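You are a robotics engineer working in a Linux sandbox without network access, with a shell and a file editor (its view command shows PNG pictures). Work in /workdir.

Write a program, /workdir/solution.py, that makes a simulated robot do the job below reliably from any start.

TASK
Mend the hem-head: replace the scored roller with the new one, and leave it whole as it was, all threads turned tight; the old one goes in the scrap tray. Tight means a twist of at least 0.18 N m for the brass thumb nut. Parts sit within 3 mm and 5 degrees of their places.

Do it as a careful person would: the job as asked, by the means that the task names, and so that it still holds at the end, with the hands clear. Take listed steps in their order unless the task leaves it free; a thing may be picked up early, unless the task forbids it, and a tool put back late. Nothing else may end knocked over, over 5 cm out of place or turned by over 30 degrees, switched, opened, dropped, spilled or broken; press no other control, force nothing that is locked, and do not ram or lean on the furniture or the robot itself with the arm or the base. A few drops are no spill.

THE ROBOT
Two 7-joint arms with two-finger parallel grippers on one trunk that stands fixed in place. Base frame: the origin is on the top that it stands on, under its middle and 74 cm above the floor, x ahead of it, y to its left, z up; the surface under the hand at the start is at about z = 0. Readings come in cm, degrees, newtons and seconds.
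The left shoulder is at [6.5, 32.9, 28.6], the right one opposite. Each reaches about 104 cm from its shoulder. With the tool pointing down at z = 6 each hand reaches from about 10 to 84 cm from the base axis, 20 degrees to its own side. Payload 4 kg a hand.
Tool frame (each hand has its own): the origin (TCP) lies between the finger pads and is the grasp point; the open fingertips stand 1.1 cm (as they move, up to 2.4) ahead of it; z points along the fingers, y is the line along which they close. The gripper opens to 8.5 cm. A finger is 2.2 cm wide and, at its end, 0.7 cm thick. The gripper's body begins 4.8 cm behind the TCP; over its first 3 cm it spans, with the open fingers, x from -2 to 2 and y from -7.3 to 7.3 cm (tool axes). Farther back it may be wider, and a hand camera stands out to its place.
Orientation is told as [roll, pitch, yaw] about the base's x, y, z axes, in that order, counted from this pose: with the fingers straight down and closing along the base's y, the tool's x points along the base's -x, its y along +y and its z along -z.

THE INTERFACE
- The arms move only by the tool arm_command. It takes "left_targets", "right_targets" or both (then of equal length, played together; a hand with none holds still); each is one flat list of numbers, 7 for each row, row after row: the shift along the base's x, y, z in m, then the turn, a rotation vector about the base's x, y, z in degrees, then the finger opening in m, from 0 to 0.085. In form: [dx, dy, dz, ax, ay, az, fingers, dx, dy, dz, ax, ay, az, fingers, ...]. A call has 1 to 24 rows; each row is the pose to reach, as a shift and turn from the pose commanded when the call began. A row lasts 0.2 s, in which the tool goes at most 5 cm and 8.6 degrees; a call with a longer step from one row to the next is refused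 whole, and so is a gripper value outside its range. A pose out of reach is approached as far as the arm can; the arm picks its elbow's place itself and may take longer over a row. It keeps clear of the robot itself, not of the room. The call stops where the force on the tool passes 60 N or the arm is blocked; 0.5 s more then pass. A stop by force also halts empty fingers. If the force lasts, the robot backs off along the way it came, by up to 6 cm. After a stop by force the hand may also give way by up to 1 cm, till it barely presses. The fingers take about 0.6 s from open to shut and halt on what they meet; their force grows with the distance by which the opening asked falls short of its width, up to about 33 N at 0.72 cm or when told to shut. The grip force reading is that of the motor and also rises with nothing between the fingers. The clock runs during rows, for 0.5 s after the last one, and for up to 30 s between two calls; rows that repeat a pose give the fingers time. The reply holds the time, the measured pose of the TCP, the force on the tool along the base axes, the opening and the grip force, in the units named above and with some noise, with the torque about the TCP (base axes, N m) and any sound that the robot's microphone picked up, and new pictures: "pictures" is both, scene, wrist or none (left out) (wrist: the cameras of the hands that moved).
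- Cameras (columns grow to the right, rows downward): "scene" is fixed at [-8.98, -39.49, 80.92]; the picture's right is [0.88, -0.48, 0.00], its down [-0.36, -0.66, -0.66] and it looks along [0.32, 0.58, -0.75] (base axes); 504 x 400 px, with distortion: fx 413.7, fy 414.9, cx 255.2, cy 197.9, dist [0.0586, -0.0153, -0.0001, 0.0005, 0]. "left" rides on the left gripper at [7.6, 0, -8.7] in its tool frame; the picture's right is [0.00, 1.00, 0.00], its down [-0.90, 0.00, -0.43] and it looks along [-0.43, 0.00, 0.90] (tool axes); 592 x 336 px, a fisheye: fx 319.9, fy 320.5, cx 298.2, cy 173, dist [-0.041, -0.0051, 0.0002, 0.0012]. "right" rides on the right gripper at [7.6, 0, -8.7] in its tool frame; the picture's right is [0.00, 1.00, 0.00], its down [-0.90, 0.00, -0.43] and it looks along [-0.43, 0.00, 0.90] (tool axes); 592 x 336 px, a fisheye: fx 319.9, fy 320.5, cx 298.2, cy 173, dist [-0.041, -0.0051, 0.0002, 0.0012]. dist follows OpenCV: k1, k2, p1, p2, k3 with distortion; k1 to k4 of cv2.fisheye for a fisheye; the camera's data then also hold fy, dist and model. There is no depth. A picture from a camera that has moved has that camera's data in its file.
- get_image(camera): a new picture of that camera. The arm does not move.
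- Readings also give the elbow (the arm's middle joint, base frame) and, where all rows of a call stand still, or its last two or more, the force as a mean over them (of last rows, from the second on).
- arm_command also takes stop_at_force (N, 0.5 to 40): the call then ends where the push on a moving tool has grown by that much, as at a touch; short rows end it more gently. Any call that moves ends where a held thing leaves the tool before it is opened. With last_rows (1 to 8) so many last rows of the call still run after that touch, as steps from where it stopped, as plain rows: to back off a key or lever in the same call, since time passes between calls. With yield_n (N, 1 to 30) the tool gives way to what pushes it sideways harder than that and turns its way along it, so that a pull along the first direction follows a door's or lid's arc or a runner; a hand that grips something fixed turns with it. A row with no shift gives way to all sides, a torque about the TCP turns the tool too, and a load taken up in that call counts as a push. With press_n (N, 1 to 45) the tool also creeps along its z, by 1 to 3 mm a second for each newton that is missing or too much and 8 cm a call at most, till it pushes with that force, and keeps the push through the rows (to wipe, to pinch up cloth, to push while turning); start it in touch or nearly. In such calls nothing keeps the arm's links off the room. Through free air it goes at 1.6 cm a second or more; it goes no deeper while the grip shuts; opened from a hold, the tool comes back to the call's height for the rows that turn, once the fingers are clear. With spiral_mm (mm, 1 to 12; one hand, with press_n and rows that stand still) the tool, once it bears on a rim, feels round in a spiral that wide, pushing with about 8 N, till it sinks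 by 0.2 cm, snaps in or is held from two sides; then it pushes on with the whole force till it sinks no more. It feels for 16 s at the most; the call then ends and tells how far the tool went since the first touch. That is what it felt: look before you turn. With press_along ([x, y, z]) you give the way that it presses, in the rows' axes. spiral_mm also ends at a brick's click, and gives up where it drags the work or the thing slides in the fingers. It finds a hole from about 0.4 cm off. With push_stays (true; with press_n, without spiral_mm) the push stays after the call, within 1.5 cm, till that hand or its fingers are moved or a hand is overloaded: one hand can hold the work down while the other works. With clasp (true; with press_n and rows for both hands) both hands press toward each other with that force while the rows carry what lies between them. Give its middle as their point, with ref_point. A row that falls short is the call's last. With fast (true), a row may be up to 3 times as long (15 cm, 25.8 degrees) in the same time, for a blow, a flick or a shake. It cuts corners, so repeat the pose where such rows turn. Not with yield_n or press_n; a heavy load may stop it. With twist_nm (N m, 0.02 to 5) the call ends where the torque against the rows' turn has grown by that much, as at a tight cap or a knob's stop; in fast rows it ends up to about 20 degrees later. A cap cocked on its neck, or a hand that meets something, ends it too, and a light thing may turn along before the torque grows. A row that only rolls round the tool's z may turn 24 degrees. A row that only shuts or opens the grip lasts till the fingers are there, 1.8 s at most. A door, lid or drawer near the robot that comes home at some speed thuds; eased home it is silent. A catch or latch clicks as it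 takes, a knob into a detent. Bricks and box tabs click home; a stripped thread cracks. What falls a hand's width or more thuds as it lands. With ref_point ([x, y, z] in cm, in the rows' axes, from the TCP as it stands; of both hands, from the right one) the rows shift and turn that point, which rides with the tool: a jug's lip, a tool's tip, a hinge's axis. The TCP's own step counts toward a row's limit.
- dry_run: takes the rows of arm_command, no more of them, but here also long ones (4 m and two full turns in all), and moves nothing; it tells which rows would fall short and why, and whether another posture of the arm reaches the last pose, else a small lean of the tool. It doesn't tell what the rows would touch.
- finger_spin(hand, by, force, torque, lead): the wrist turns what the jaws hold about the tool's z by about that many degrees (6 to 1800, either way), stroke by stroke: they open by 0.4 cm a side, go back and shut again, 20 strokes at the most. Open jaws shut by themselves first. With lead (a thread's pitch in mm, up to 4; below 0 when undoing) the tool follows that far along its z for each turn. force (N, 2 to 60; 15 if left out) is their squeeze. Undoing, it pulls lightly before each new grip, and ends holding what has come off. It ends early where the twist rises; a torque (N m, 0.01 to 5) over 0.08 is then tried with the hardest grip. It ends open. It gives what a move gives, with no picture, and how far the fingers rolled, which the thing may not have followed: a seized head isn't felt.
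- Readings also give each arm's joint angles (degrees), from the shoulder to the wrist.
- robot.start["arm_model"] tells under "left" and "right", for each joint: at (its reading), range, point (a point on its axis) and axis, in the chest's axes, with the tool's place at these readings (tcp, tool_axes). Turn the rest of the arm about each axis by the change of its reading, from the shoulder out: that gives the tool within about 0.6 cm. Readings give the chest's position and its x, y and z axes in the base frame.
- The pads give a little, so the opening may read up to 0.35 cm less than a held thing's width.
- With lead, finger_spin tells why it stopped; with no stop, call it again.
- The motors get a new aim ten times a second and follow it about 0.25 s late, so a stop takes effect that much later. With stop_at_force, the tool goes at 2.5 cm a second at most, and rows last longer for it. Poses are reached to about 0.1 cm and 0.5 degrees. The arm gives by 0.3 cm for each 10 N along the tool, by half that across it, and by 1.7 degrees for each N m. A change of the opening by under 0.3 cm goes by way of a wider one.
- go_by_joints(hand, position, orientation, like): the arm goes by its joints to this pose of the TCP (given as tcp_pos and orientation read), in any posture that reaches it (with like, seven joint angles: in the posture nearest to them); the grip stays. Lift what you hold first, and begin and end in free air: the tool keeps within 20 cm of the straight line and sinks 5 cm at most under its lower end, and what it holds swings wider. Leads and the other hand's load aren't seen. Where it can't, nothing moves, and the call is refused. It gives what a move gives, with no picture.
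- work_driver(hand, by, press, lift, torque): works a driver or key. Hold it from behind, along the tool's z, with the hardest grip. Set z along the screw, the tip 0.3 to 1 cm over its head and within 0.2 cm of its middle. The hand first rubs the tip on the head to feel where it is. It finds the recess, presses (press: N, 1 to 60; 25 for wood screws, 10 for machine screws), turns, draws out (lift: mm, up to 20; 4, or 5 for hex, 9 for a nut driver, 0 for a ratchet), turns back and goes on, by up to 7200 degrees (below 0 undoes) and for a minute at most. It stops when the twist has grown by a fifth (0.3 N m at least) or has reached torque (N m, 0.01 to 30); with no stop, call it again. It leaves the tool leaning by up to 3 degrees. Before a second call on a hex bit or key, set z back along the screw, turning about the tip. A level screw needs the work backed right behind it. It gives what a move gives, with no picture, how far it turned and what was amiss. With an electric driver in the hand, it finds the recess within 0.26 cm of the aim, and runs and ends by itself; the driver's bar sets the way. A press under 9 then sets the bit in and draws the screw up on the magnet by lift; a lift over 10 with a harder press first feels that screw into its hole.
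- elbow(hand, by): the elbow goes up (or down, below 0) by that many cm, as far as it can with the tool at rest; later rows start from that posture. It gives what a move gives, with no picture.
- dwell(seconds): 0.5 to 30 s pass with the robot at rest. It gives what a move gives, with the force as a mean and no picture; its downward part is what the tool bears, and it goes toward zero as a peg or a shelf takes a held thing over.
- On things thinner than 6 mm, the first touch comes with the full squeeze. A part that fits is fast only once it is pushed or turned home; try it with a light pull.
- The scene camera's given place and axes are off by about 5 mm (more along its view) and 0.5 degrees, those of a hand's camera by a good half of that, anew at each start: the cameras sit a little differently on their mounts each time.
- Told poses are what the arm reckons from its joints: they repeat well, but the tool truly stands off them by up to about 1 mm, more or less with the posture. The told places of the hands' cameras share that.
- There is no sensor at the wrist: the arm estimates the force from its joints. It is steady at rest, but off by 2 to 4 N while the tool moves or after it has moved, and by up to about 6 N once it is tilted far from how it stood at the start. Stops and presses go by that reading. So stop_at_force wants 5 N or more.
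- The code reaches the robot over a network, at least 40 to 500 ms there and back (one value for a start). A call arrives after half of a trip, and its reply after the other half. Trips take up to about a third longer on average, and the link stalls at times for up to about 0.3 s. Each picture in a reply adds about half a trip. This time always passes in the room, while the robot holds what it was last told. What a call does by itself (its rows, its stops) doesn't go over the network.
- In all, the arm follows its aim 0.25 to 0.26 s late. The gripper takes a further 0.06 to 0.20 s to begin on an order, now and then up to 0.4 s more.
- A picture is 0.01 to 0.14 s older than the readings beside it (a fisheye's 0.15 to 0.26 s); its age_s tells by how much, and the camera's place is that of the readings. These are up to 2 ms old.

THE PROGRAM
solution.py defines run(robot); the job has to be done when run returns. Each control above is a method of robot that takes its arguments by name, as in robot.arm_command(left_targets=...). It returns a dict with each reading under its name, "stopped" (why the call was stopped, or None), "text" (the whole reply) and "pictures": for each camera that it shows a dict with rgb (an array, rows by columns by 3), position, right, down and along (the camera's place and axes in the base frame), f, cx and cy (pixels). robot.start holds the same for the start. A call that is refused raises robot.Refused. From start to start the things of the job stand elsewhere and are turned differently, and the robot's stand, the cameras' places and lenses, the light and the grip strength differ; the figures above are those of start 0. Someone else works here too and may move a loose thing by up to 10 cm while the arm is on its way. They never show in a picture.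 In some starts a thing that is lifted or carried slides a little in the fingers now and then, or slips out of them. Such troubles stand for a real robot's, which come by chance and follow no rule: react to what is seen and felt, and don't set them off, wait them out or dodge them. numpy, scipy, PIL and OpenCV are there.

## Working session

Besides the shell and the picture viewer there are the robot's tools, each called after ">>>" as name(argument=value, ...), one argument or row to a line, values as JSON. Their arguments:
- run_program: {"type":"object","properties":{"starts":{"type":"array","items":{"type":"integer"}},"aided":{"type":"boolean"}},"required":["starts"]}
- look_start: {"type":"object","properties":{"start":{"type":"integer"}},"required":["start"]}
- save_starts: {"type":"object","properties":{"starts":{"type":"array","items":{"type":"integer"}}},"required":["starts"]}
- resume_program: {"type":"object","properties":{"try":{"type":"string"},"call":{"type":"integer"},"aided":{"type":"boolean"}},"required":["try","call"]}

Start 0 reads:
time_s: 0.0
left_tcp_pos: [34.59, 30.28, 37.45]
left_orientation: [0.0, 0.0, 0.0]
left_ft_force: [0.0, 0.0, 0.0]
left_wrist_torque: [0.0, 0.0, 0.0]
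left_grip_width: 8.51
left_grip_force: 0.1
left_joint angles: [105.0, -28.8, 63.4, 99.0, 25.6, 94.4, 137.4]
left_elbow: [11.91, 51.91, 65.7]
right_tcp_pos: [36.99, -6.75, 37.87]
right_orientation: [0.1, 0.1, 0.0]
right_ft_force: [0.0, 0.0, 0.0]
right_wrist_torque: [0.0, 0.0, 0.0]
right_grip_width: 8.51
right_grip_force: 0.1
right_joint angles: [40.2, 12.6, 0.3, 79.0, -0.2, 88.5, 140.1]
right_elbow: [13.4, -27.51, 69.6]
chest position: [-0.01, 0.0, 28.57]
chest axes: [[1.0, 0.0004, 0.0], [-0.0004, 1.0, 0.0], [0.0, 0.0, 1.0]]
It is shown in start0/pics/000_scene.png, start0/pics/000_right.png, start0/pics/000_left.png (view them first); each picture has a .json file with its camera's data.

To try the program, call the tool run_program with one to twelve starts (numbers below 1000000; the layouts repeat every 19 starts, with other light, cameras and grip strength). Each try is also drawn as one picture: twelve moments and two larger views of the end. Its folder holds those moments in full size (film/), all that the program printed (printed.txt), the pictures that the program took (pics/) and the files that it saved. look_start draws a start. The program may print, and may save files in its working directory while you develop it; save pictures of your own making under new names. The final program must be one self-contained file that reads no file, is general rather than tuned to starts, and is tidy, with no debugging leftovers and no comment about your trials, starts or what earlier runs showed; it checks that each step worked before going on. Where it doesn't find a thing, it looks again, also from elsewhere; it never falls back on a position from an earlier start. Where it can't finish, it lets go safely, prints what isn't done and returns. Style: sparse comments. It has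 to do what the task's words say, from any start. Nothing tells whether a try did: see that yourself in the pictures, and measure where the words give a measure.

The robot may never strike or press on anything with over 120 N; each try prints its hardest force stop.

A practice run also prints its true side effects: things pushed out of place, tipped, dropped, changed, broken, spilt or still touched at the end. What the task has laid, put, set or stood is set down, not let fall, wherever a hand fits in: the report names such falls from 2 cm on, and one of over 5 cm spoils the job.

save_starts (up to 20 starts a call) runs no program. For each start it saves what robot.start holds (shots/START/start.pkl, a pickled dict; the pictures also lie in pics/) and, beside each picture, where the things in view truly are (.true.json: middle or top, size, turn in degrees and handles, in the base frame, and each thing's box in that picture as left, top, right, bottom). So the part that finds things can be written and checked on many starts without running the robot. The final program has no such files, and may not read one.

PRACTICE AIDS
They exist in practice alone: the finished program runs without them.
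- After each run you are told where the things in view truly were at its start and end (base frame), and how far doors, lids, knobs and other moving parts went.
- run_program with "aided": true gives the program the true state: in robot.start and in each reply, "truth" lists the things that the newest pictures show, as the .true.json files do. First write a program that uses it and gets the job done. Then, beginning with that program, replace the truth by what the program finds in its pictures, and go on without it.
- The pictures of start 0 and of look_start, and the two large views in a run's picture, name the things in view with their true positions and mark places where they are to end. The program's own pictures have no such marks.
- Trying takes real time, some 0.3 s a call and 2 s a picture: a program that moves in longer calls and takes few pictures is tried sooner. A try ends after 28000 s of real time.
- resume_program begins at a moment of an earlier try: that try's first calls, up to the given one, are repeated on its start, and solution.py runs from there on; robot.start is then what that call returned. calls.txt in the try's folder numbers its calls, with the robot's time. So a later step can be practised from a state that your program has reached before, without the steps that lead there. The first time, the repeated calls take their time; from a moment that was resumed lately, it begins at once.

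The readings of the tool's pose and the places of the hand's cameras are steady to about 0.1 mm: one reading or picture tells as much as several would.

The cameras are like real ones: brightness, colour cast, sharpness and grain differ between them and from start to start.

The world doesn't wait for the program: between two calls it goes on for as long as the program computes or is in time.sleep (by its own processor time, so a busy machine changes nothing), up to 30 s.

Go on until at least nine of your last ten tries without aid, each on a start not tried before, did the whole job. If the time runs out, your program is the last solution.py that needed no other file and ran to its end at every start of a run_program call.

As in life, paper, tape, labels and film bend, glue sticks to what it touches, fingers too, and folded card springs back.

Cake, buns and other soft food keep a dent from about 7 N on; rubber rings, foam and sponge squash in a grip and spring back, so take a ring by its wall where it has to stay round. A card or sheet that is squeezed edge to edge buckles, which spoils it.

```bash
cd /workdir; ls -laR . | head -50; for f in start0/pics/*.json; do echo $f; cat $f; echo; done; nproc; free -g; python3 -c "import cv2, scipy, numpy; print(cv2.__version__, scipy.__version__, numpy.__version__)"; pip list 2>/dev/null
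```

```text
.:
total 16
drwxr-xr-x  4 agent agent 4096 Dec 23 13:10 .
drwxr-xr-x 22 root  root  4096 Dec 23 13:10 ..
drwxr-xr-x  2 agent agent 4096 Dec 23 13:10 pics
drwxr-xr-x  3 agent agent 4096 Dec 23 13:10 start0

./pics:
total 8
drwxr-xr-x 2 agent agent 4096 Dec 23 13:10 .
drwxr-xr-x 4 agent agent 4096 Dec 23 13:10 ..

./start0:
total 12
drwxr-xr-x 3 agent agent 4096 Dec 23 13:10 .
drwxr-xr-x 4 agent agent 4096 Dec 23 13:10 ..
drwxr-xr-x 2 agent agent 4096 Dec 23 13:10 pics

./start0/pics:
total 852
drwxr-xr-x 2 agent agent   4096 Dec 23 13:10 .
drwxr-xr-x 3 agent agent   4096 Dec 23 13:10 ..
-rw-r--r-- 1 agent agent    269 Jan  1  1970 000_left.json
-rw-r--r-- 1 agent agent 242782 Jan  1  1970 000_left.png
-rw-r--r-- 1 agent agent    268 Jan  1  1970 000_right.json
-rw-r--r-- 1 agent agent 304355 Jan  1  1970 000_right.png
-rw-r--r-- 1 agent agent    274 Jan  1  1970 000_scene.json
-rw-r--r-- 1 agent agent 295028 Jan  1  1970 000_scene.png
start0/pics/000_left.json
{"position": [27.01, 30.26, 46.23], "right": [-0.0002, 1.0, 0.0017], "down": [0.9024, -0.0006, 0.4309], "along": [0.4309, 0.0016, -0.9024], "f": 319.9, "cx": 298.2, "cy": 173.0, "fy": 320.5, "dist": [-0.041, -0.0051, 0.0002, 0.0012], "model": "fisheye", "age_s": 0.209}
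start0/pics/000_right.json
{"position": [29.33, -6.77, 46.49], "right": [-0.001, 1.0, 0.0033], "down": [0.9029, -0.0005, 0.4298], "along": [0.4298, 0.0034, -0.9029], "f": 319.9, "cx": 298.2, "cy": 173.0, "fy": 320.5, "dist": [-0.041, -0.0051, 0.0002, 0.0012], "model": "fisheye", "age_s": 0.246}
start0/pics/000_scene.json
{"position": [-8.98, -39.49, 80.92], "right": [0.8767, -0.481, 0.0], "down": [-0.3595, -0.6553, -0.6643], "along": [0.3195, 0.5824, -0.7475], "f": 413.7, "cx": 255.2, "cy": 197.9, "fy": 414.9, "dist": [0.0586, -0.0153, -0.0001, 0.0005, 0], "model": "radial", "age_s": 0.129}
2
               total        used        free      shared  buff/cache   available
Mem:               3           0           3           0           0           3
Swap:              0           0           0
4.12.0 1.16.1 2.3.5
```

View /workdir/start0/pics/000_scene.png

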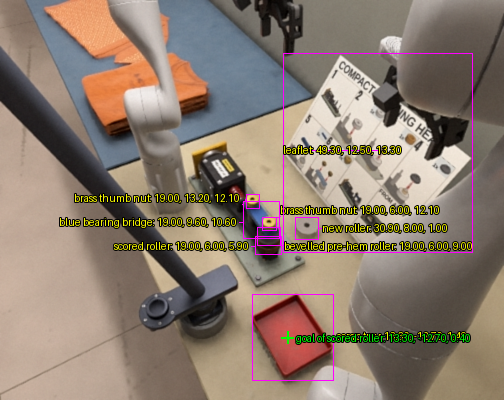

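View /workdir/start0/pics/000_right.png

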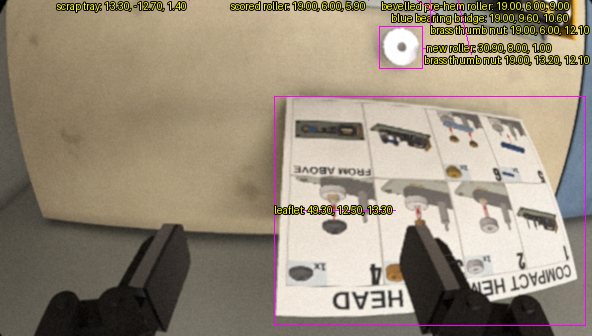

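View /workdir/start0/pics/000_left.png

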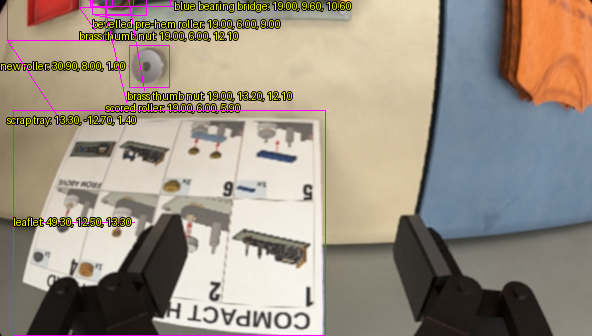

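>>> save_starts(
  starts=[0,1,2,3,4,5,6,7,8,9,10,11,12,13,14,15,16,17,18],
)

```text
shots/0: start.pkl, pics/000_scene.true.json, pics/000_right.true.json, pics/000_left.true.json
shots/1: start.pkl, pics/000_scene.true.json, pics/000_right.true.json, pics/000_left.true.json
shots/2: start.pkl, pics/000_scene.true.json, pics/000_right.true.json, pics/000_left.true.json
shots/3: start.pkl, pics/000_scene.true.json, pics/000_right.true.json, pics/000_left.true.json
shots/4: start.pkl, pics/000_scene.true.json, pics/000_right.true.json, pics/000_left.true.json
shots/5: start.pkl, pics/000_scene.true.json, pics/000_right.true.json, pics/000_left.true.json
shots/6: start.pkl, pics/000_scene.true.json, pics/000_right.true.json, pics/000_left.true.json
shots/7: start.pkl, pics/000_scene.true.json, pics/000_right.true.json, pics/000_left.true.json
shots/8: start.pkl, pics/000_scene.true.json, pics/000_right.true.json, pics/000_left.true.json
shots/9: start.pkl, pics/000_scene.true.json, pics/000_right.true.json, pics/000_left.true.json
shots/10: start.pkl, pics/000_scene.true.json, pics/000_right.true.json, pics/000_left.true.json
shots/11: start.pkl, pics/000_scene.true.json, pics/000_right.true.json, pics/000_left.true.json
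shots/12: start.pkl, pics/000_scene.true.json, pics/000_right.true.json, pics/000_left.true.json
shots/13: start.pkl, pics/000_scene.true.json, pics/000_right.true.json, pics/000_left.true.json
shots/14: start.pkl, pics/000_scene.true.json, pics/000_right.true.json, pics/000_left.true.json
shots/15: start.pkl, pics/000_scene.true.json, pics/000_right.true.json, pics/000_left.true.json
shots/16: start.pkl, pics/000_scene.true.json, pics/000_right.true.json, pics/000_left.true.json
shots/17: start.pkl, pics/000_scene.true.json, pics/000_right.true.json, pics/000_left.true.json
shots/18: start.pkl, pics/000_scene.true.json, pics/000_right.true.json, pics/000_left.true.json
```

```bash
cd /workdir; ls shots/0 shots/0/pics; cat shots/0/pics/000_scene.true.json; echo; python3 -c "
import pickle,numpy as np
d=pickle.load(open('shots/0/start.pkl','rb'))
for k,v in d.items():
    if k=='pictures':
        for c,p in v.items(): print(c,{a:(b if a!='rgb' else (b.shape,b.dtype)) for a,b in p.items()})
    else: print(k,repr(v))
"
```

```text
shots/0:
pics
start.pkl

shots/0/pics:
000_left.json
000_left.png
000_left.true.json
000_right.json
000_right.png
000_right.true.json
000_scene.json
000_scene.png
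000_scene.true.json
{"time_s": 0.0, "things": [{"name": "new roller", "centre": [30.9, 8.0, 1.0], "size": [5.6, 5.5, 2.0], "yaw": -179.0, "tilt": 0, "foot_top_z": [0.0, 2.0], "box": [295, 217, 318, 239]}, {"name": "bevelled pre-hem roller", "centre": [19.0, 6.0, 9.0], "size": [5.0, 4.9, 1.8], "yaw": -90.0, "tilt": 0, "foot_top_z": [8.1, 9.9], "box": [257, 227, 280, 245]}, {"name": "blue bearing bridge", "centre": [19.0, 9.6, 10.6], "size": [10.4, 3.0, 1.2], "yaw": -90.0, "tilt": 0, "foot_top_z": [10.0, 11.2], "box": [243, 201, 279, 238]}, {"name": "brass thumb nut", "centre": [19.0, 6.0, 12.1], "size": [3.0, 3.0, 1.8], "yaw": -90.0, "tilt": 0, "foot_top_z": [11.2, 13.0], "box": [262, 217, 276, 230]}, {"name": "brass thumb nut", "centre": [19.0, 13.2, 12.1], "size": [3.0, 3.0, 1.8], "yaw": -90.0, "tilt": 0, "foot_top_z": [11.2, 13.0], "box": [246, 194, 259, 208]}, {"name": "scored roller", "centre": [19.0, 6.0, 5.9], "size": [5.6, 5.5, 2.0], "yaw": -90.0, "tilt": 0, "foot_top_z": [4.9, 6.9], "box": [255, 236, 281, 254]}, {"name": "scrap tray", "top": [13.3, -12.7, 0.4], "size": [12.0, 10.0], "yaw": -91.0}, {"name": "leaflet", "centre": [49.3, 12.5, 13.3], "size": [42.0, 19.3, 26.5], "yaw": -92.0, "tilt": 0, "foot_top_z": [0.0, 26.5], "box": [283, 53, 472, 252]}, {"name": "scrap tray", "centre": [13.3, -12.7, 1.4], "size": [13.0, 11.0, 2.8], "yaw": -91.0, "tilt": 0, "foot_top_z": [0.0, 2.8], "box": [252, 294, 333, 380]}]}
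stopped None
text 'time_s: 0.0\nleft_tcp_pos: [34.59, 30.28, 37.45]\nleft_orientation: [0.0, 0.0, 0.0]\nleft_ft_force: [0.0, 0.0, 0.0]\nleft_wrist_torque: [0.0, 0.0, 0.0]\nleft_grip_width: 8.51\nleft_grip_force: 0.1\nleft_joint angles: [105.0, -28.8, 63.4, 99.0, 25.6, 94.4, 137.4]\nleft_elbow: [11.91, 51.91, 65.7]\nright_tcp_pos: [36.99, -6.75, 37.87]\nright_orientation: [0.1, 0.1, 0.0]\nright_ft_force: [0.0, 0.0, 0.0]\nright_wrist_torque: [0.0, 0.0, 0.0]\nright_grip_width: 8.51\nright_grip_force: 0.1\nright_joint angles: [40.2, 12.6, 0.3, 79.0, -0.2, 88.5, 140.1]\nright_elbow: [13.4, -27.51, 69.6]\nchest position: [-0.01, 0.0, 28.57]\nchest axes: [[1.0, 0.0004, 0.0], [-0.0004, 1.0, 0.0], [0.0, 0.0, 1.0]]'
time_s 0.0
left_tcp_pos [34.59, 30.28, 37.45]
left_orientation [0.0, 0.0, 0.0]
left_ft_force [0.0, 0.0, 0.0]
left_wrist_torque [0.0, 0.0, 0.0]
left_grip_width 8.51
left_grip_force 0.1
left_joint angles [105.0, -28.8, 63.4, 99.0, 25.6, 94.4, 137.4]
left_elbow [11.91, 51.91, 65.7]
right_tcp_pos [36.99, -6.75, 37.87]
right_orientation [0.1, 0.1, 0.0]
right_ft_force [0.0, 0.0, 0.0]
right_wrist_torque [0.0, 0.0, 0.0]
right_grip_width 8.51
right_grip_force 0.1
right_joint angles [40.2, 12.6, 0.3, 79.0, -0.2, 88.5, 140.1]
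right_elbow [13.4, -27.51, 69.6]
chest position [-0.01, 0.0, 28.57]
chest axes [[1.0, 0.0004, 0.0], [-0.0004, 1.0, 0.0], [0.0, 0.0, 1.0]]
scene {'position': array([ -8.98, -39.49,  80.92]), 'right': array([ 0.8767, -0.481 ,  0.    ]), 'down': array([-0.3595, -0.6553, -0.6643]), 'along': array([ 0.3195,  0.5824, -0.7475]), 'f': 413.7, 'cx': 255.2, 'cy': 197.9, 'fy': 414.9, 'dist': array([ 0.0586, -0.0153, -0.0001,  0.0005,  0.    ]), 'model': 'radial', 'age_s': 0.129, 'rgb': ((400, 504, 3), dtype('uint8'))}
right {'position': array([29.33, -6.77, 46.49]), 'right': array([-0.001 ,  1.    ,  0.0033]), 'down': array([ 9.029e-01, -5.000e-04,  4.298e-01]), 'along': array([ 0.4298,  0.0034, -0.9029]), 'f': 319.9, 'cx': 298.2, 'cy': 173.0, 'fy': 320.5, 'dist': array([-0.041 , -0.0051,  0.0002,  0.0012]), 'model': 'fisheye', 'age_s': 0.246, 'rgb': ((336, 592, 3), dtype('uint8'))}
left {'position': array([27.01, 30.26, 46.23]), 'right': array([-2.0e-04,  1.0e+00,  1.7e-03]), 'down': array([ 9.024e-01, -6.000e-04,  4.309e-01]), 'along': array([ 0.4309,  0.0016, -0.9024]), 'f': 319.9, 'cx': 298.2, 'cy': 173.0, 'fy': 320.5, 'dist': array([-0.041 , -0.0051,  0.0002,  0.0012]), 'model': 'fisheye', 'age_s': 0.209, 'rgb': ((336, 592, 3), dtype('uint8'))}
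arm_model {'left': {'at': [104.96, -28.84, 63.41, 98.97, 25.65, 94.41, 137.41], 'range': [[-175.0, 175.0], [-126.0, 126.0], [-175.0, 175.0], [2.0, 145.0], [-175.0, 175.0], [-117.0, 117.0], [-175.0, 175.0]], 'point': [[6.0, 33.0, -12.83], [6.52, 32.86, 0.0], [9.75, 42.5, 18.43], [11.97, 51.9, 37.14], [26.86, 37.42, 39.01], [34.62, 30.26, 39.82], [34.61, 30.25, 23.08]], 'axis': [[0.0, 0.0, -1.0], [0.9661, -0.2581, 0.0], [0.1245, 0.466, 0.876], [0.6346, 0.6413, -0.4313], [0.734, -0.6748, 0.0767], [0.6768, 0.7362, 0.0003], [0.0, 0.0004, -1.0]], 'slides': [False, False, False, False, False, False, False], 'tcp': [34.61, 30.26, 8.87], 'tool_axes': [[-1.0, 0.0001, 0.0], [0.0001, 1.0, 0.0004], [0.0, 0.0004, -1.0]]}, 'right': {'at': [40.2, 12.57, 0.31, 78.96, -0.19, 88.45, 140.13], 'range': [[-175.0, 175.0], [-126.0, 126.0], [-175.0, 175.0], [2.0, 145.0], [-175.0, 175.0], [-117.0, 117.0], [-175.0, 175.0]], 'point': [[6.0, -33.0, -12.83], [6.35, -33.41, 0.0], [10.26, -30.94, 20.54], [13.35, -27.5, 41.07], [28.92, -13.64, 40.51], [37.03, -6.84, 40.23], [37.0, -6.79, 23.48]], 'axis': [[0.0, 0.0, 1.0], [-0.6455, 0.7638, 0.0], [-0.1663, -0.1405, -0.976], [-0.6415, 0.7672, -0.0012], [-0.7669, -0.6412, 0.0268], [-0.6414, 0.7672, 0.0022], [0.0012, -0.0018, 1.0]], 'slides': [False, False, False, False, False, False, False], 'tcp': [36.99, -6.77, 9.28], 'tool_axes': [[-1.0, -0.0005, 0.0012], [-0.0005, 1.0, 0.0018], [-0.0012, 0.0018, -1.0]]}}
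```

```bash
cd /workdir; python3 -c "
import pickle,numpy as np,json
from PIL import Image
ims=[]
for s in range(19):
    d=pickle.load(open(f'shots/{s}/start.pkl','rb'))
    ims.append(d['pictures']['scene']['rgb'])
    print('---',s,d['left_tcp_pos'],d['right_tcp_pos'],d['chest position'],d['pictures']['scene']['position'],ims[-1].shape)
    t=json.load(open(f'shots/{s}/pics/000_scene.true.json'))
    for o in (t if isinstance(t,list) else t.get('things',t)): print('  ',{k:v for k,v in o.items() if k not in ('box',)})
H=max(i.shape[0] for i in ims);W=max(i.shape[1] for i in ims)
for n in range(2):
    M=np.zeros((H*3,W*4,3),np.uint8)
    for k,i in enumerate(ims[n*12:n*12+12]): M[k//4*H:k//4*H+i.shape[0],k%4*W:k%4*W+i.shape[1]]=i
    Image.fromarray(M).save(f'm{n}.png')
" | cut -c1-200 | head -60
```

```text
--- 0 [34.59, 30.28, 37.45] [36.99, -6.75, 37.87] [-0.01, 0.0, 28.57] [ -8.98 -39.49  80.92] (400, 504, 3)
   {'name': 'new roller', 'centre': [30.9, 8.0, 1.0], 'size': [5.6, 5.5, 2.0], 'yaw': -179.0, 'tilt': 0, 'foot_top_z': [0.0, 2.0]}
   {'name': 'bevelled pre-hem roller', 'centre': [19.0, 6.0, 9.0], 'size': [5.0, 4.9, 1.8], 'yaw': -90.0, 'tilt': 0, 'foot_top_z': [8.1, 9.9]}
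   {'name': 'blue bearing bridge', 'centre': [19.0, 9.6, 10.6], 'size': [10.4, 3.0, 1.2], 'yaw': -90.0, 'tilt': 0, 'foot_top_z': [10.0, 11.2]}
   {'name': 'brass thumb nut', 'centre': [19.0, 6.0, 12.1], 'size': [3.0, 3.0, 1.8], 'yaw': -90.0, 'tilt': 0, 'foot_top_z': [11.2, 13.0]}
   {'name': 'brass thumb nut', 'centre': [19.0, 13.2, 12.1], 'size': [3.0, 3.0, 1.8], 'yaw': -90.0, 'tilt': 0, 'foot_top_z': [11.2, 13.0]}
   {'name': 'scored roller', 'centre': [19.0, 6.0, 5.9], 'size': [5.6, 5.5, 2.0], 'yaw': -90.0, 'tilt': 0, 'foot_top_z': [4.9, 6.9]}
   {'name': 'scrap tray', 'top': [13.3, -12.7, 0.4], 'size': [12.0, 10.0], 'yaw': -91.0}
   {'name': 'leaflet', 'centre': [49.3, 12.5, 13.3], 'size': [42.0, 19.3, 26.5], 'yaw': -92.0, 'tilt': 0, 'foot_top_z': [0.0, 26.5]}
   {'name': 'scrap tray', 'centre': [13.3, -12.7, 1.4], 'size': [13.0, 11.0, 2.8], 'yaw': -91.0, 'tilt': 0, 'foot_top_z': [0.0, 2.8]}
--- 1 [37.59, 46.09, 31.63] [37.13, 6.04, 35.72] [0.01, -0.01, 28.59] [-24.29 -33.35  83.57] (400, 504, 3)
   {'name': 'new roller', 'centre': [32.5, 15.6, 1.0], 'size': [5.6, 5.5, 2.0], 'yaw': 160.0, 'tilt': 0, 'foot_top_z': [0.0, 2.0]}
   {'name': 'bevelled pre-hem roller', 'centre': [19.0, 16.0, 9.0], 'size': [5.0, 4.9, 1.8], 'yaw': -90.0, 'tilt': 0, 'foot_top_z': [8.1, 9.9]}
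   {'name': 'blue bearing bridge', 'centre': [19.0, 19.6, 10.6], 'size': [10.4, 3.0, 1.2], 'yaw': -90.0, 'tilt': 0, 'foot_top_z': [10.0, 11.2]}
   {'name': 'brass thumb nut', 'centre': [19.0, 16.0, 12.1], 'size': [3.0, 3.0, 1.8], 'yaw': -90.0, 'tilt': 0, 'foot_top_z': [11.2, 13.0]}
   {'name': 'brass thumb nut', 'centre': [19.0, 23.2, 12.1], 'size': [3.0, 3.0, 1.8], 'yaw': -90.0, 'tilt': 0, 'foot_top_z': [11.2, 13.0]}
   {'name': 'scored roller', 'centre': [19.0, 16.0, 5.9], 'size': [5.6, 5.5, 2.0], 'yaw': -90.0, 'tilt': 0, 'foot_top_z': [4.9, 6.9]}
   {'name': 'scrap tray', 'top': [11.0, -16.0, 0.4], 'size': [12.0, 10.0], 'yaw': -90.0}
   {'name': 'leaflet', 'centre': [52.2, 20.0, 13.3], 'size': [42.0, 19.3, 26.5], 'yaw': -90.0, 'tilt': 0, 'foot_top_z': [0.0, 26.5]}
--- 2 [40.75, 53.81, 38.25] [37.47, 3.9, 28.48] [0.02, 0.0, 28.59] [-12.23 115.82  99.1 ] (400, 504, 3)
   {'name': 'new roller', 'centre': [24.1, -3.2, 1.0], 'size': [5.6, 5.5, 2.0], 'yaw': -87.0, 'tilt': 0, 'foot_top_z': [0.0, 2.0]}
   {'name': 'bevelled pre-hem roller', 'centre': [19.0, 16.0, 9.0], 'size': [5.0, 4.9, 1.8], 'yaw': -90.0, 'tilt': 0, 'foot_top_z': [8.1, 9.9]}
   {'name': 'blue bearing bridge', 'centre': [19.0, 19.6, 10.6], 'size': [10.4, 3.0, 1.2], 'yaw': -90.0, 'tilt': 0, 'foot_top_z': [10.0, 11.2]}
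   {'name': 'brass thumb nut', 'centre': [19.0, 16.0, 12.1], 'size': [3.0, 3.0, 1.8], 'yaw': -90.0, 'tilt': 0, 'foot_top_z': [11.2, 13.0]}
   {'name': 'brass thumb nut', 'centre': [19.0, 23.2, 12.1], 'size': [3.0, 3.0, 1.8], 'yaw': -90.0, 'tilt': 0, 'foot_top_z': [11.2, 13.0]}
   {'name': 'scored roller', 'centre': [19.0, 16.0, 5.9], 'size': [5.6, 5.5, 2.0], 'yaw': -90.0, 'tilt': 0, 'foot_top_z': [4.9, 6.9]}
   {'name': 'scrap tray', 'top': [11.0, -16.0, 0.4], 'size': [12.0, 10.0], 'yaw': -90.0}
   {'name': 'leaflet', 'centre': [41.7, 25.1, 13.3], 'size': [42.0, 19.3, 26.5], 'yaw': -104.0, 'tilt': 0, 'foot_top_z': [0.0, 26.5]}
   {'name': 'scrap tray', 'centre': [11.0, -16.0, 1.4], 'size': [13.0, 11.0, 2.8], 'yaw': -90.0, 'tilt': 0, 'foot_top_z': [0.0, 2.8]}
--- 3 [40.37, 36.44, 31.55] [37.61, 0.11, 28.45] [-0.0, 0.01, 28.58] [-23.1  -33.77  82.75] (400, 504, 3)
   {'name': 'new roller', 'centre': [29.6, -2.8, 1.0], 'size': [5.6, 5.5, 2.0], 'yaw': -148.0, 'tilt': 0, 'foot_top_z': [0.0, 2.0]}
   {'name': 'bevelled pre-hem roller', 'centre': [19.0, 16.0, 9.0], 'size': [5.0, 4.9, 1.8], 'yaw': -90.0, 'tilt': 0, 'foot_top_z': [8.1, 9.9]}
   {'name': 'blue bearing bridge', 'centre': [19.0, 19.6, 10.6], 'size': [10.4, 3.0, 1.2], 'yaw': -90.0, 'tilt': 0, 'foot_top_z': [10.0, 11.2]}
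   {'name': 'brass thumb nut', 'centre': [19.0, 16.0, 12.1], 'size': [3.0, 3.0, 1.8], 'yaw': -90.0, 'tilt': 0, 'foot_top_z': [11.2, 13.0]}
   {'name': 'brass thumb nut', 'centre': [19.0, 23.2, 12.1], 'size': [3.0, 3.0, 1.8], 'yaw': -90.0, 'tilt': 0, 'foot_top_z': [11.2, 13.0]}
   {'name': 'scored roller', 'centre': [19.0, 16.0, 5.9], 'size': [5.6, 5.5, 2.0], 'yaw': -90.0, 'tilt': 0, 'foot_top_z': [4.9, 6.9]}
   {'name': 'scrap tray', 'top': [11.0, -16.0, 0.4], 'size': [12.0, 10.0], 'yaw': -90.0}
   {'name': 'leaflet', 'centre': [51.6, 9.9, 13.3], 'size': [42.0, 19.3, 26.5], 'yaw': -91.0, 'tilt': 0, 'foot_top_z': [0.0, 26.5]}
   {'name': 'scrap tray', 'centre': [11.0, -16.0, 1.4], 'size': [13.0, 11.0, 2.8], 'yaw': -90.0, 'tilt': 0, 'foot_top_z': [0.0, 2.8]}
--- 4 [38.5, 45.43, 36.48] [37.44, 3.88, 28.49] [0.0, 0.0, 28.58] [-18.91 -40.09  70.65] (400, 504, 3)
   {'name': 'new roller', 'centre': [5.8, 14.2, 1.0], 'size': [5.6, 5.5, 2.0], 'yaw': 132.0, 'tilt': 0, 'foot_top_z': [0.0, 2.0]}
   {'name': 'bevelled pre-hem roller', 'centre': [19.0, 26.0, 9.0], 'size': [5.0, 4.9, 1.8], 'yaw': -90.0, 'tilt': 0, 'foot_top_z': [8.1, 9.9]}
   {'name': 'blue bearing bridge', 'centre': [19.0, 29.6, 10.6], 'size': [10.4, 3.0, 1.2], 'yaw': -90.0, 'tilt': 0, 'foot_top_z': [10.0, 11.2]}
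   {'name': 'brass thumb nut', 'centre': [19.0, 26.0, 12.1], 'size': [3.0, 3.0, 1.8], 'yaw': -90.0, 'tilt': 0, 'foot_top_z': [11.2, 13.0]}
   {'name': 'brass thumb nut', 'centre': [19.0, 33.2, 12.1], 'size': [3.0, 3.0, 1.8], 'yaw': -90.0, 'tilt': 0, 'foot_top_z': [11.2, 13.0]}
   {'name': 'scored roller', 'centre': [19.0, 26.0, 5.9], 'size': [5.6, 5.5, 2.0], 'yaw': -90.0, 'tilt': 0, 'foot_top_z': [4.9, 6.9]}
   {'name': 'scrap tray', 'top': [17.0, -0.3, 0.4], 'size': [12.0, 10.0], 'yaw': 58.0}
   {'name': 'leaflet', 'centre': [44.1, 31.3, 13.3], 'size': [42.0, 19.3, 26.5], 'yaw': -85.0, 'tilt': 0, 'foot_top_z': [0.0, 26.5]}
   {'name': 'scrap tray', 'centre': [17.0, -0.3, 1.4], 'size': [13.0, 11.0, 2.8], 'yaw': 58.0, 'tilt': 0, 'foot_top_z': [0.0, 2.8]}
--- 5 [35.21, 45.62, 35.78] [37.62, 0.83, 34.05] [-0.01, 0.01, 28.58] [ -7.93 -32.25  91.7 ] (400, 504, 3)
   {'name': 'new roller', 'centre': [10.7, -1.6, 1.0], 'size': [5.6, 5.5, 2.0], 'yaw': -69.0, 'tilt': 0, 'foot_top_z': [0.0, 2.0]}
   {'name': 'bevelled pre-hem roller', 'centre': [19.0, 16.0, 9.0], 'size': [5.0, 4.9, 1.8], 'yaw': -90.0, 'tilt': 0, 'foot_top_z': [8.1, 9.9]}
   {'name': 'blue bearing bridge', 'centre': [19.0, 19.6, 10.6], 'size': [10.4, 3.0, 1.2], 'yaw': -90.0, 'tilt': 0, 'foot_top_z': [10.0, 11.2]}
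   {'name': 'brass thumb nut', 'centre': [19.0, 16.0, 12.1], 'size': [3.0, 3.0, 1.8], 'yaw': -90.0, 'tilt': 0, 'foot_top_z': [11.2, 13.0]}
   {'name': 'brass thumb nut', 'centre': [19.0, 23.2, 12.1], 'size': [3.0, 3.0, 1.8], 'yaw': -90.0, 'tilt': 0, 'foot_top_z': [11.2, 13.0]}
   {'name': 'scored roller', 'centre': [19.0, 16.0, 5.9], 'size': [5.6, 5.5, 2.0], 'yaw': -90.0, 'tilt': 0, 'foot_top_z': [4.9, 6.9]}
   {'name': 'scrap tray', 'top': [11.0, -16.0, 0.4], 'size': [12.0, 10.0], 'yaw': -90.0}
   {'name': 'leaflet', 'centre': [50.6, 11.0, 13.3], 'size': [42.0, 19.3, 26.5], 'yaw': -87.0, 'tilt': 0, 'foot_top_z': [0.0, 26.5]}
--- 6 [46.07, 45.73, 31.64] [37.44, 3.54, 34.4] [-0.0, -0.01, 28.58] [-9.91  1.36 80.09] (400, 504, 3)
   {'name': 'new roller', 'centre': [28.2, 1.8, 1.0], 'size': [5.6, 5.5, 2.0], 'yaw': -43.0, 'tilt': 0, 'foot_top_z': [0.0, 2.0]}Exception ignored on flushing sys.stdout:
BrokenPipeError: [Errno 32] Broken pipe
```

```bash
cd /workdir; python3 -c "
import pickle,numpy as np,json
from PIL import Image
ims=[]
for s in range(19):
    d=pickle.load(open(f'shots/{s}/start.pkl','rb'))
    ims.append(d['pictures']['scene']['rgb'])
    T={}
    for c in ('scene','left','right'):
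        t=json.load(open(f'shots/{s}/pics/000_{c}.true.json'))
        for o in t['things']:
            if 'centre' in o: T[o['name']]=(o['centre'],o['yaw'])
            else: T['traytop']=(o['top'],o['yaw'])
    print(s,'L',d['left_tcp_pos'],'R',d['right_tcp_pos'],'cam',d['pictures']['scene']['position'],d['pictures']['left']['rgb'].shape,d['pictures']['left']['f'])
    print('    ',{k[:8]:v for k,v in T.items() if k not in ('brass thumb nut','bevelled pre-hem roller','blue bearing bridge','scrap tray')})
H=max(i.shape[0] for i in ims);W=max(i.shape[1] for i in ims)
for n in range(2):
    M=np.zeros((H*3,W*4,3),np.uint8)
    for k,i in enumerate(ims[n*12:n*12+12]): M[k//4*H:k//4*H+i.shape[0],k%4*W:k%4*W+i.shape[1]]=i
    Image.fromarray(M).save(f'm{n}.png')
"
```

```text
0 L [34.59, 30.28, 37.45] R [36.99, -6.75, 37.87] cam [ -8.98 -39.49  80.92] (336, 592, 3) 319.9
     {'new roll': ([30.9, 8.0, 1.0], -179.0), 'scored r': ([19.0, 6.0, 5.9], -90.0), 'traytop': ([13.3, -12.7, 0.4], -91.0), 'leaflet': ([49.3, 12.5, 13.3], -92.0)}
1 L [37.59, 46.09, 31.63] R [37.13, 6.04, 35.72] cam [-24.29 -33.35  83.57] (336, 592, 3) 319.9
     {'new roll': ([32.5, 15.6, 1.0], 160.0), 'scored r': ([19.0, 16.0, 5.9], -90.0), 'traytop': ([11.0, -16.0, 0.4], -90.0), 'leaflet': ([52.2, 20.0, 13.3], -90.0)}
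2 L [40.75, 53.81, 38.25] R [37.47, 3.9, 28.48] cam [-12.23 115.82  99.1 ] (336, 592, 3) 319.9
     {'new roll': ([24.1, -3.2, 1.0], -87.0), 'scored r': ([19.0, 16.0, 5.9], -90.0), 'traytop': ([11.0, -16.0, 0.4], -90.0), 'leaflet': ([41.7, 25.1, 13.3], -104.0)}
3 L [40.37, 36.44, 31.55] R [37.61, 0.11, 28.45] cam [-23.1  -33.77  82.75] (336, 592, 3) 319.9
     {'new roll': ([29.6, -2.8, 1.0], -148.0), 'scored r': ([19.0, 16.0, 5.9], -90.0), 'traytop': ([11.0, -16.0, 0.4], -90.0), 'leaflet': ([51.6, 9.9, 13.3], -91.0)}
4 L [38.5, 45.43, 36.48] R [37.44, 3.88, 28.49] cam [-18.91 -40.09  70.65] (336, 592, 3) 319.9
     {'new roll': ([5.8, 14.2, 1.0], 132.0), 'scored r': ([19.0, 26.0, 5.9], -90.0), 'traytop': ([17.0, -0.3, 0.4], 58.0), 'leaflet': ([44.1, 31.3, 13.3], -85.0)}
5 L [35.21, 45.62, 35.78] R [37.62, 0.83, 34.05] cam [ -7.93 -32.25  91.7 ] (336, 592, 3) 319.9
     {'new roll': ([10.7, -1.6, 1.0], -69.0), 'scored r': ([19.0, 16.0, 5.9], -90.0), 'traytop': ([11.0, -16.0, 0.4], -90.0), 'leaflet': ([50.6, 11.0, 13.3], -87.0)}
6 L [46.07, 45.73, 31.64] R [37.44, 3.54, 34.4] cam [-9.91  1.36 80.09] (336, 592, 3) 319.9
     {'new roll': ([28.2, 1.8, 1.0], -43.0), 'scored r': ([19.0, 16.0, 5.9], -90.0), 'traytop': ([11.0, -16.0, 0.4], -90.0), 'leaflet': ([44.3, 6.4, 13.3], -87.0)}
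7 L [40.67, 45.5, 32.04] R [37.63, -0.14, 28.48] cam [-22.29 -24.63  93.05] (336, 592, 3) 319.9
     {'new roll': ([26.1, -3.0, 1.0], -168.0), 'scored r': ([19.0, 16.0, 5.9], -90.0), 'traytop': ([11.0, -16.0, 0.4], -90.0), 'leaflet': ([45.7, 15.0, 13.3], -94.0)}
8 L [41.44, 47.14, 37.15] R [37.62, 1.71, 28.5] cam [-21.5  -34.77  90.5 ] (336, 592, 3) 319.9
     {'new roll': ([26.5, 2.3, 1.0], 51.0), 'scored r': ([19.0, 16.0, 5.9], -90.0), 'traytop': ([11.0, -16.0, 0.4], -90.0), 'leaflet': ([45.8, 17.8, 13.3], -100.0)}
9 L [39.58, 48.68, 38.54] R [37.63, 0.54, 28.45] cam [ -9.95 122.24  82.87] (336, 592, 3) 319.9
     {'new roll': ([19.1, 1.3, 1.0], 78.0), 'scored r': ([19.0, 16.0, 5.9], -90.0), 'traytop': ([11.0, -16.0, 0.4], -90.0), 'leaflet': ([42.3, 25.7, 13.3], -96.0)}
10 L [37.7, 50.23, 35.94] R [37.4, 4.04, 28.44] cam [-15.5  -49.83  80.3 ] (336, 592, 3) 319.9
     {'new roll': ([31.2, 19.8, 1.0], -107.0), 'scored r': ([19.0, 16.0, 5.9], -90.0), 'traytop': ([11.0, -16.0, 0.4], -90.0), 'leaflet': ([48.0, 22.8, 13.3], -91.0)}
11 L [42.25, 34.23, 34.56] R [37.21, -5.35, 41.02] cam [-20.89 -22.74  86.94] (336, 592, 3) 319.9
     {'new roll': ([28.5, 15.9, 1.0], -180.0), 'scored r': ([19.0, 6.0, 5.9], -90.0), 'traytop': ([21.3, -15.7, 0.4], -7.0), 'leaflet': ([46.5, 11.5, 13.3], -96.0)}
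12 L [41.44, 47.05, 39.3] R [45.85, 3.42, 36.83] cam [ -9.36 -41.88  84.11] (336, 592, 3) 319.9
     {'new roll': ([15.4, 6.2, 1.0], -122.0), 'scored r': ([19.0, 16.0, 5.9], -90.0), 'traytop': ([20.2, -11.7, 0.4], -116.0), 'leaflet': ([51.6, 16.2, 13.3], -89.0)}
13 L [43.8, 51.98, 34.32] R [45.95, 1.06, 36.0] cam [  1.16 -41.22  71.59] (336, 592, 3) 319.9
     {'new roll': ([29.9, 17.4, 1.0], 58.0), 'scored r': ([19.0, 21.0, 5.9], -90.0), 'traytop': ([23.2, 1.3, 0.4], 143.0), 'leaflet': ([48.7, 31.1, 13.3], -79.0)}
14 L [36.17, 55.66, 39.4] R [37.29, 5.32, 31.59] cam [-23.04 -30.98  94.43] (336, 592, 3) 319.9
     {'new roll': ([6.4, 18.7, 1.0], -22.0), 'scored r': ([19.0, 16.0, 5.9], -90.0), 'traytop': ([21.2, -11.6, 0.4], 153.0), 'leaflet': ([43.4, 22.4, 13.3], -90.0)}
15 L [37.99, 54.52, 40.91] R [37.42, 4.24, 31.27] cam [-26.37 -36.16  89.64] (336, 592, 3) 319.9
     {'new roll': ([32.8, 5.3, 1.0], -79.0), 'scored r': ([19.0, 16.0, 5.9], -90.0), 'traytop': ([11.0, -16.0, 0.4], -90.0), 'leaflet': ([49.3, 13.1, 13.3], -89.0)}
16 L [42.22, 46.35, 37.16] R [45.95, 1.64, 36.53] cam [-18.87 -27.34  93.61] (336, 592, 3) 319.9
     {'new roll': ([20.3, -4.1, 1.0], -143.0), 'scored r': ([19.0, 16.0, 5.9], -90.0), 'traytop': ([11.0, -16.0, 0.4], -90.0), 'leaflet': ([41.7, 11.5, 13.3], -100.0)}
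17 L [40.93, 47.49, 37.37] R [37.12, 5.97, 33.61] cam [-25.8  -44.93  80.44] (336, 592, 3) 319.9
     {'new roll': ([17.3, 2.4, 1.0], 139.0), 'scored r': ([19.0, 16.0, 5.9], -90.0), 'traytop': ([11.0, -16.0, 0.4], -90.0), 'leaflet': ([46.5, 3.3, 13.3], -89.0)}
18 L [38.74, 60.14, 36.59] R [37.16, 5.93, 28.48] cam [-55.08 -24.38  72.86] (336, 592, 3) 319.9
     {'new roll': ([14.6, 1.5, 1.0], -163.0), 'scored r': ([19.0, 16.0, 5.9], -90.0), 'traytop': ([11.0, -16.0, 0.4], -90.0), 'leaflet': ([42.4, 10.3, 13.3], -104.0)}
```

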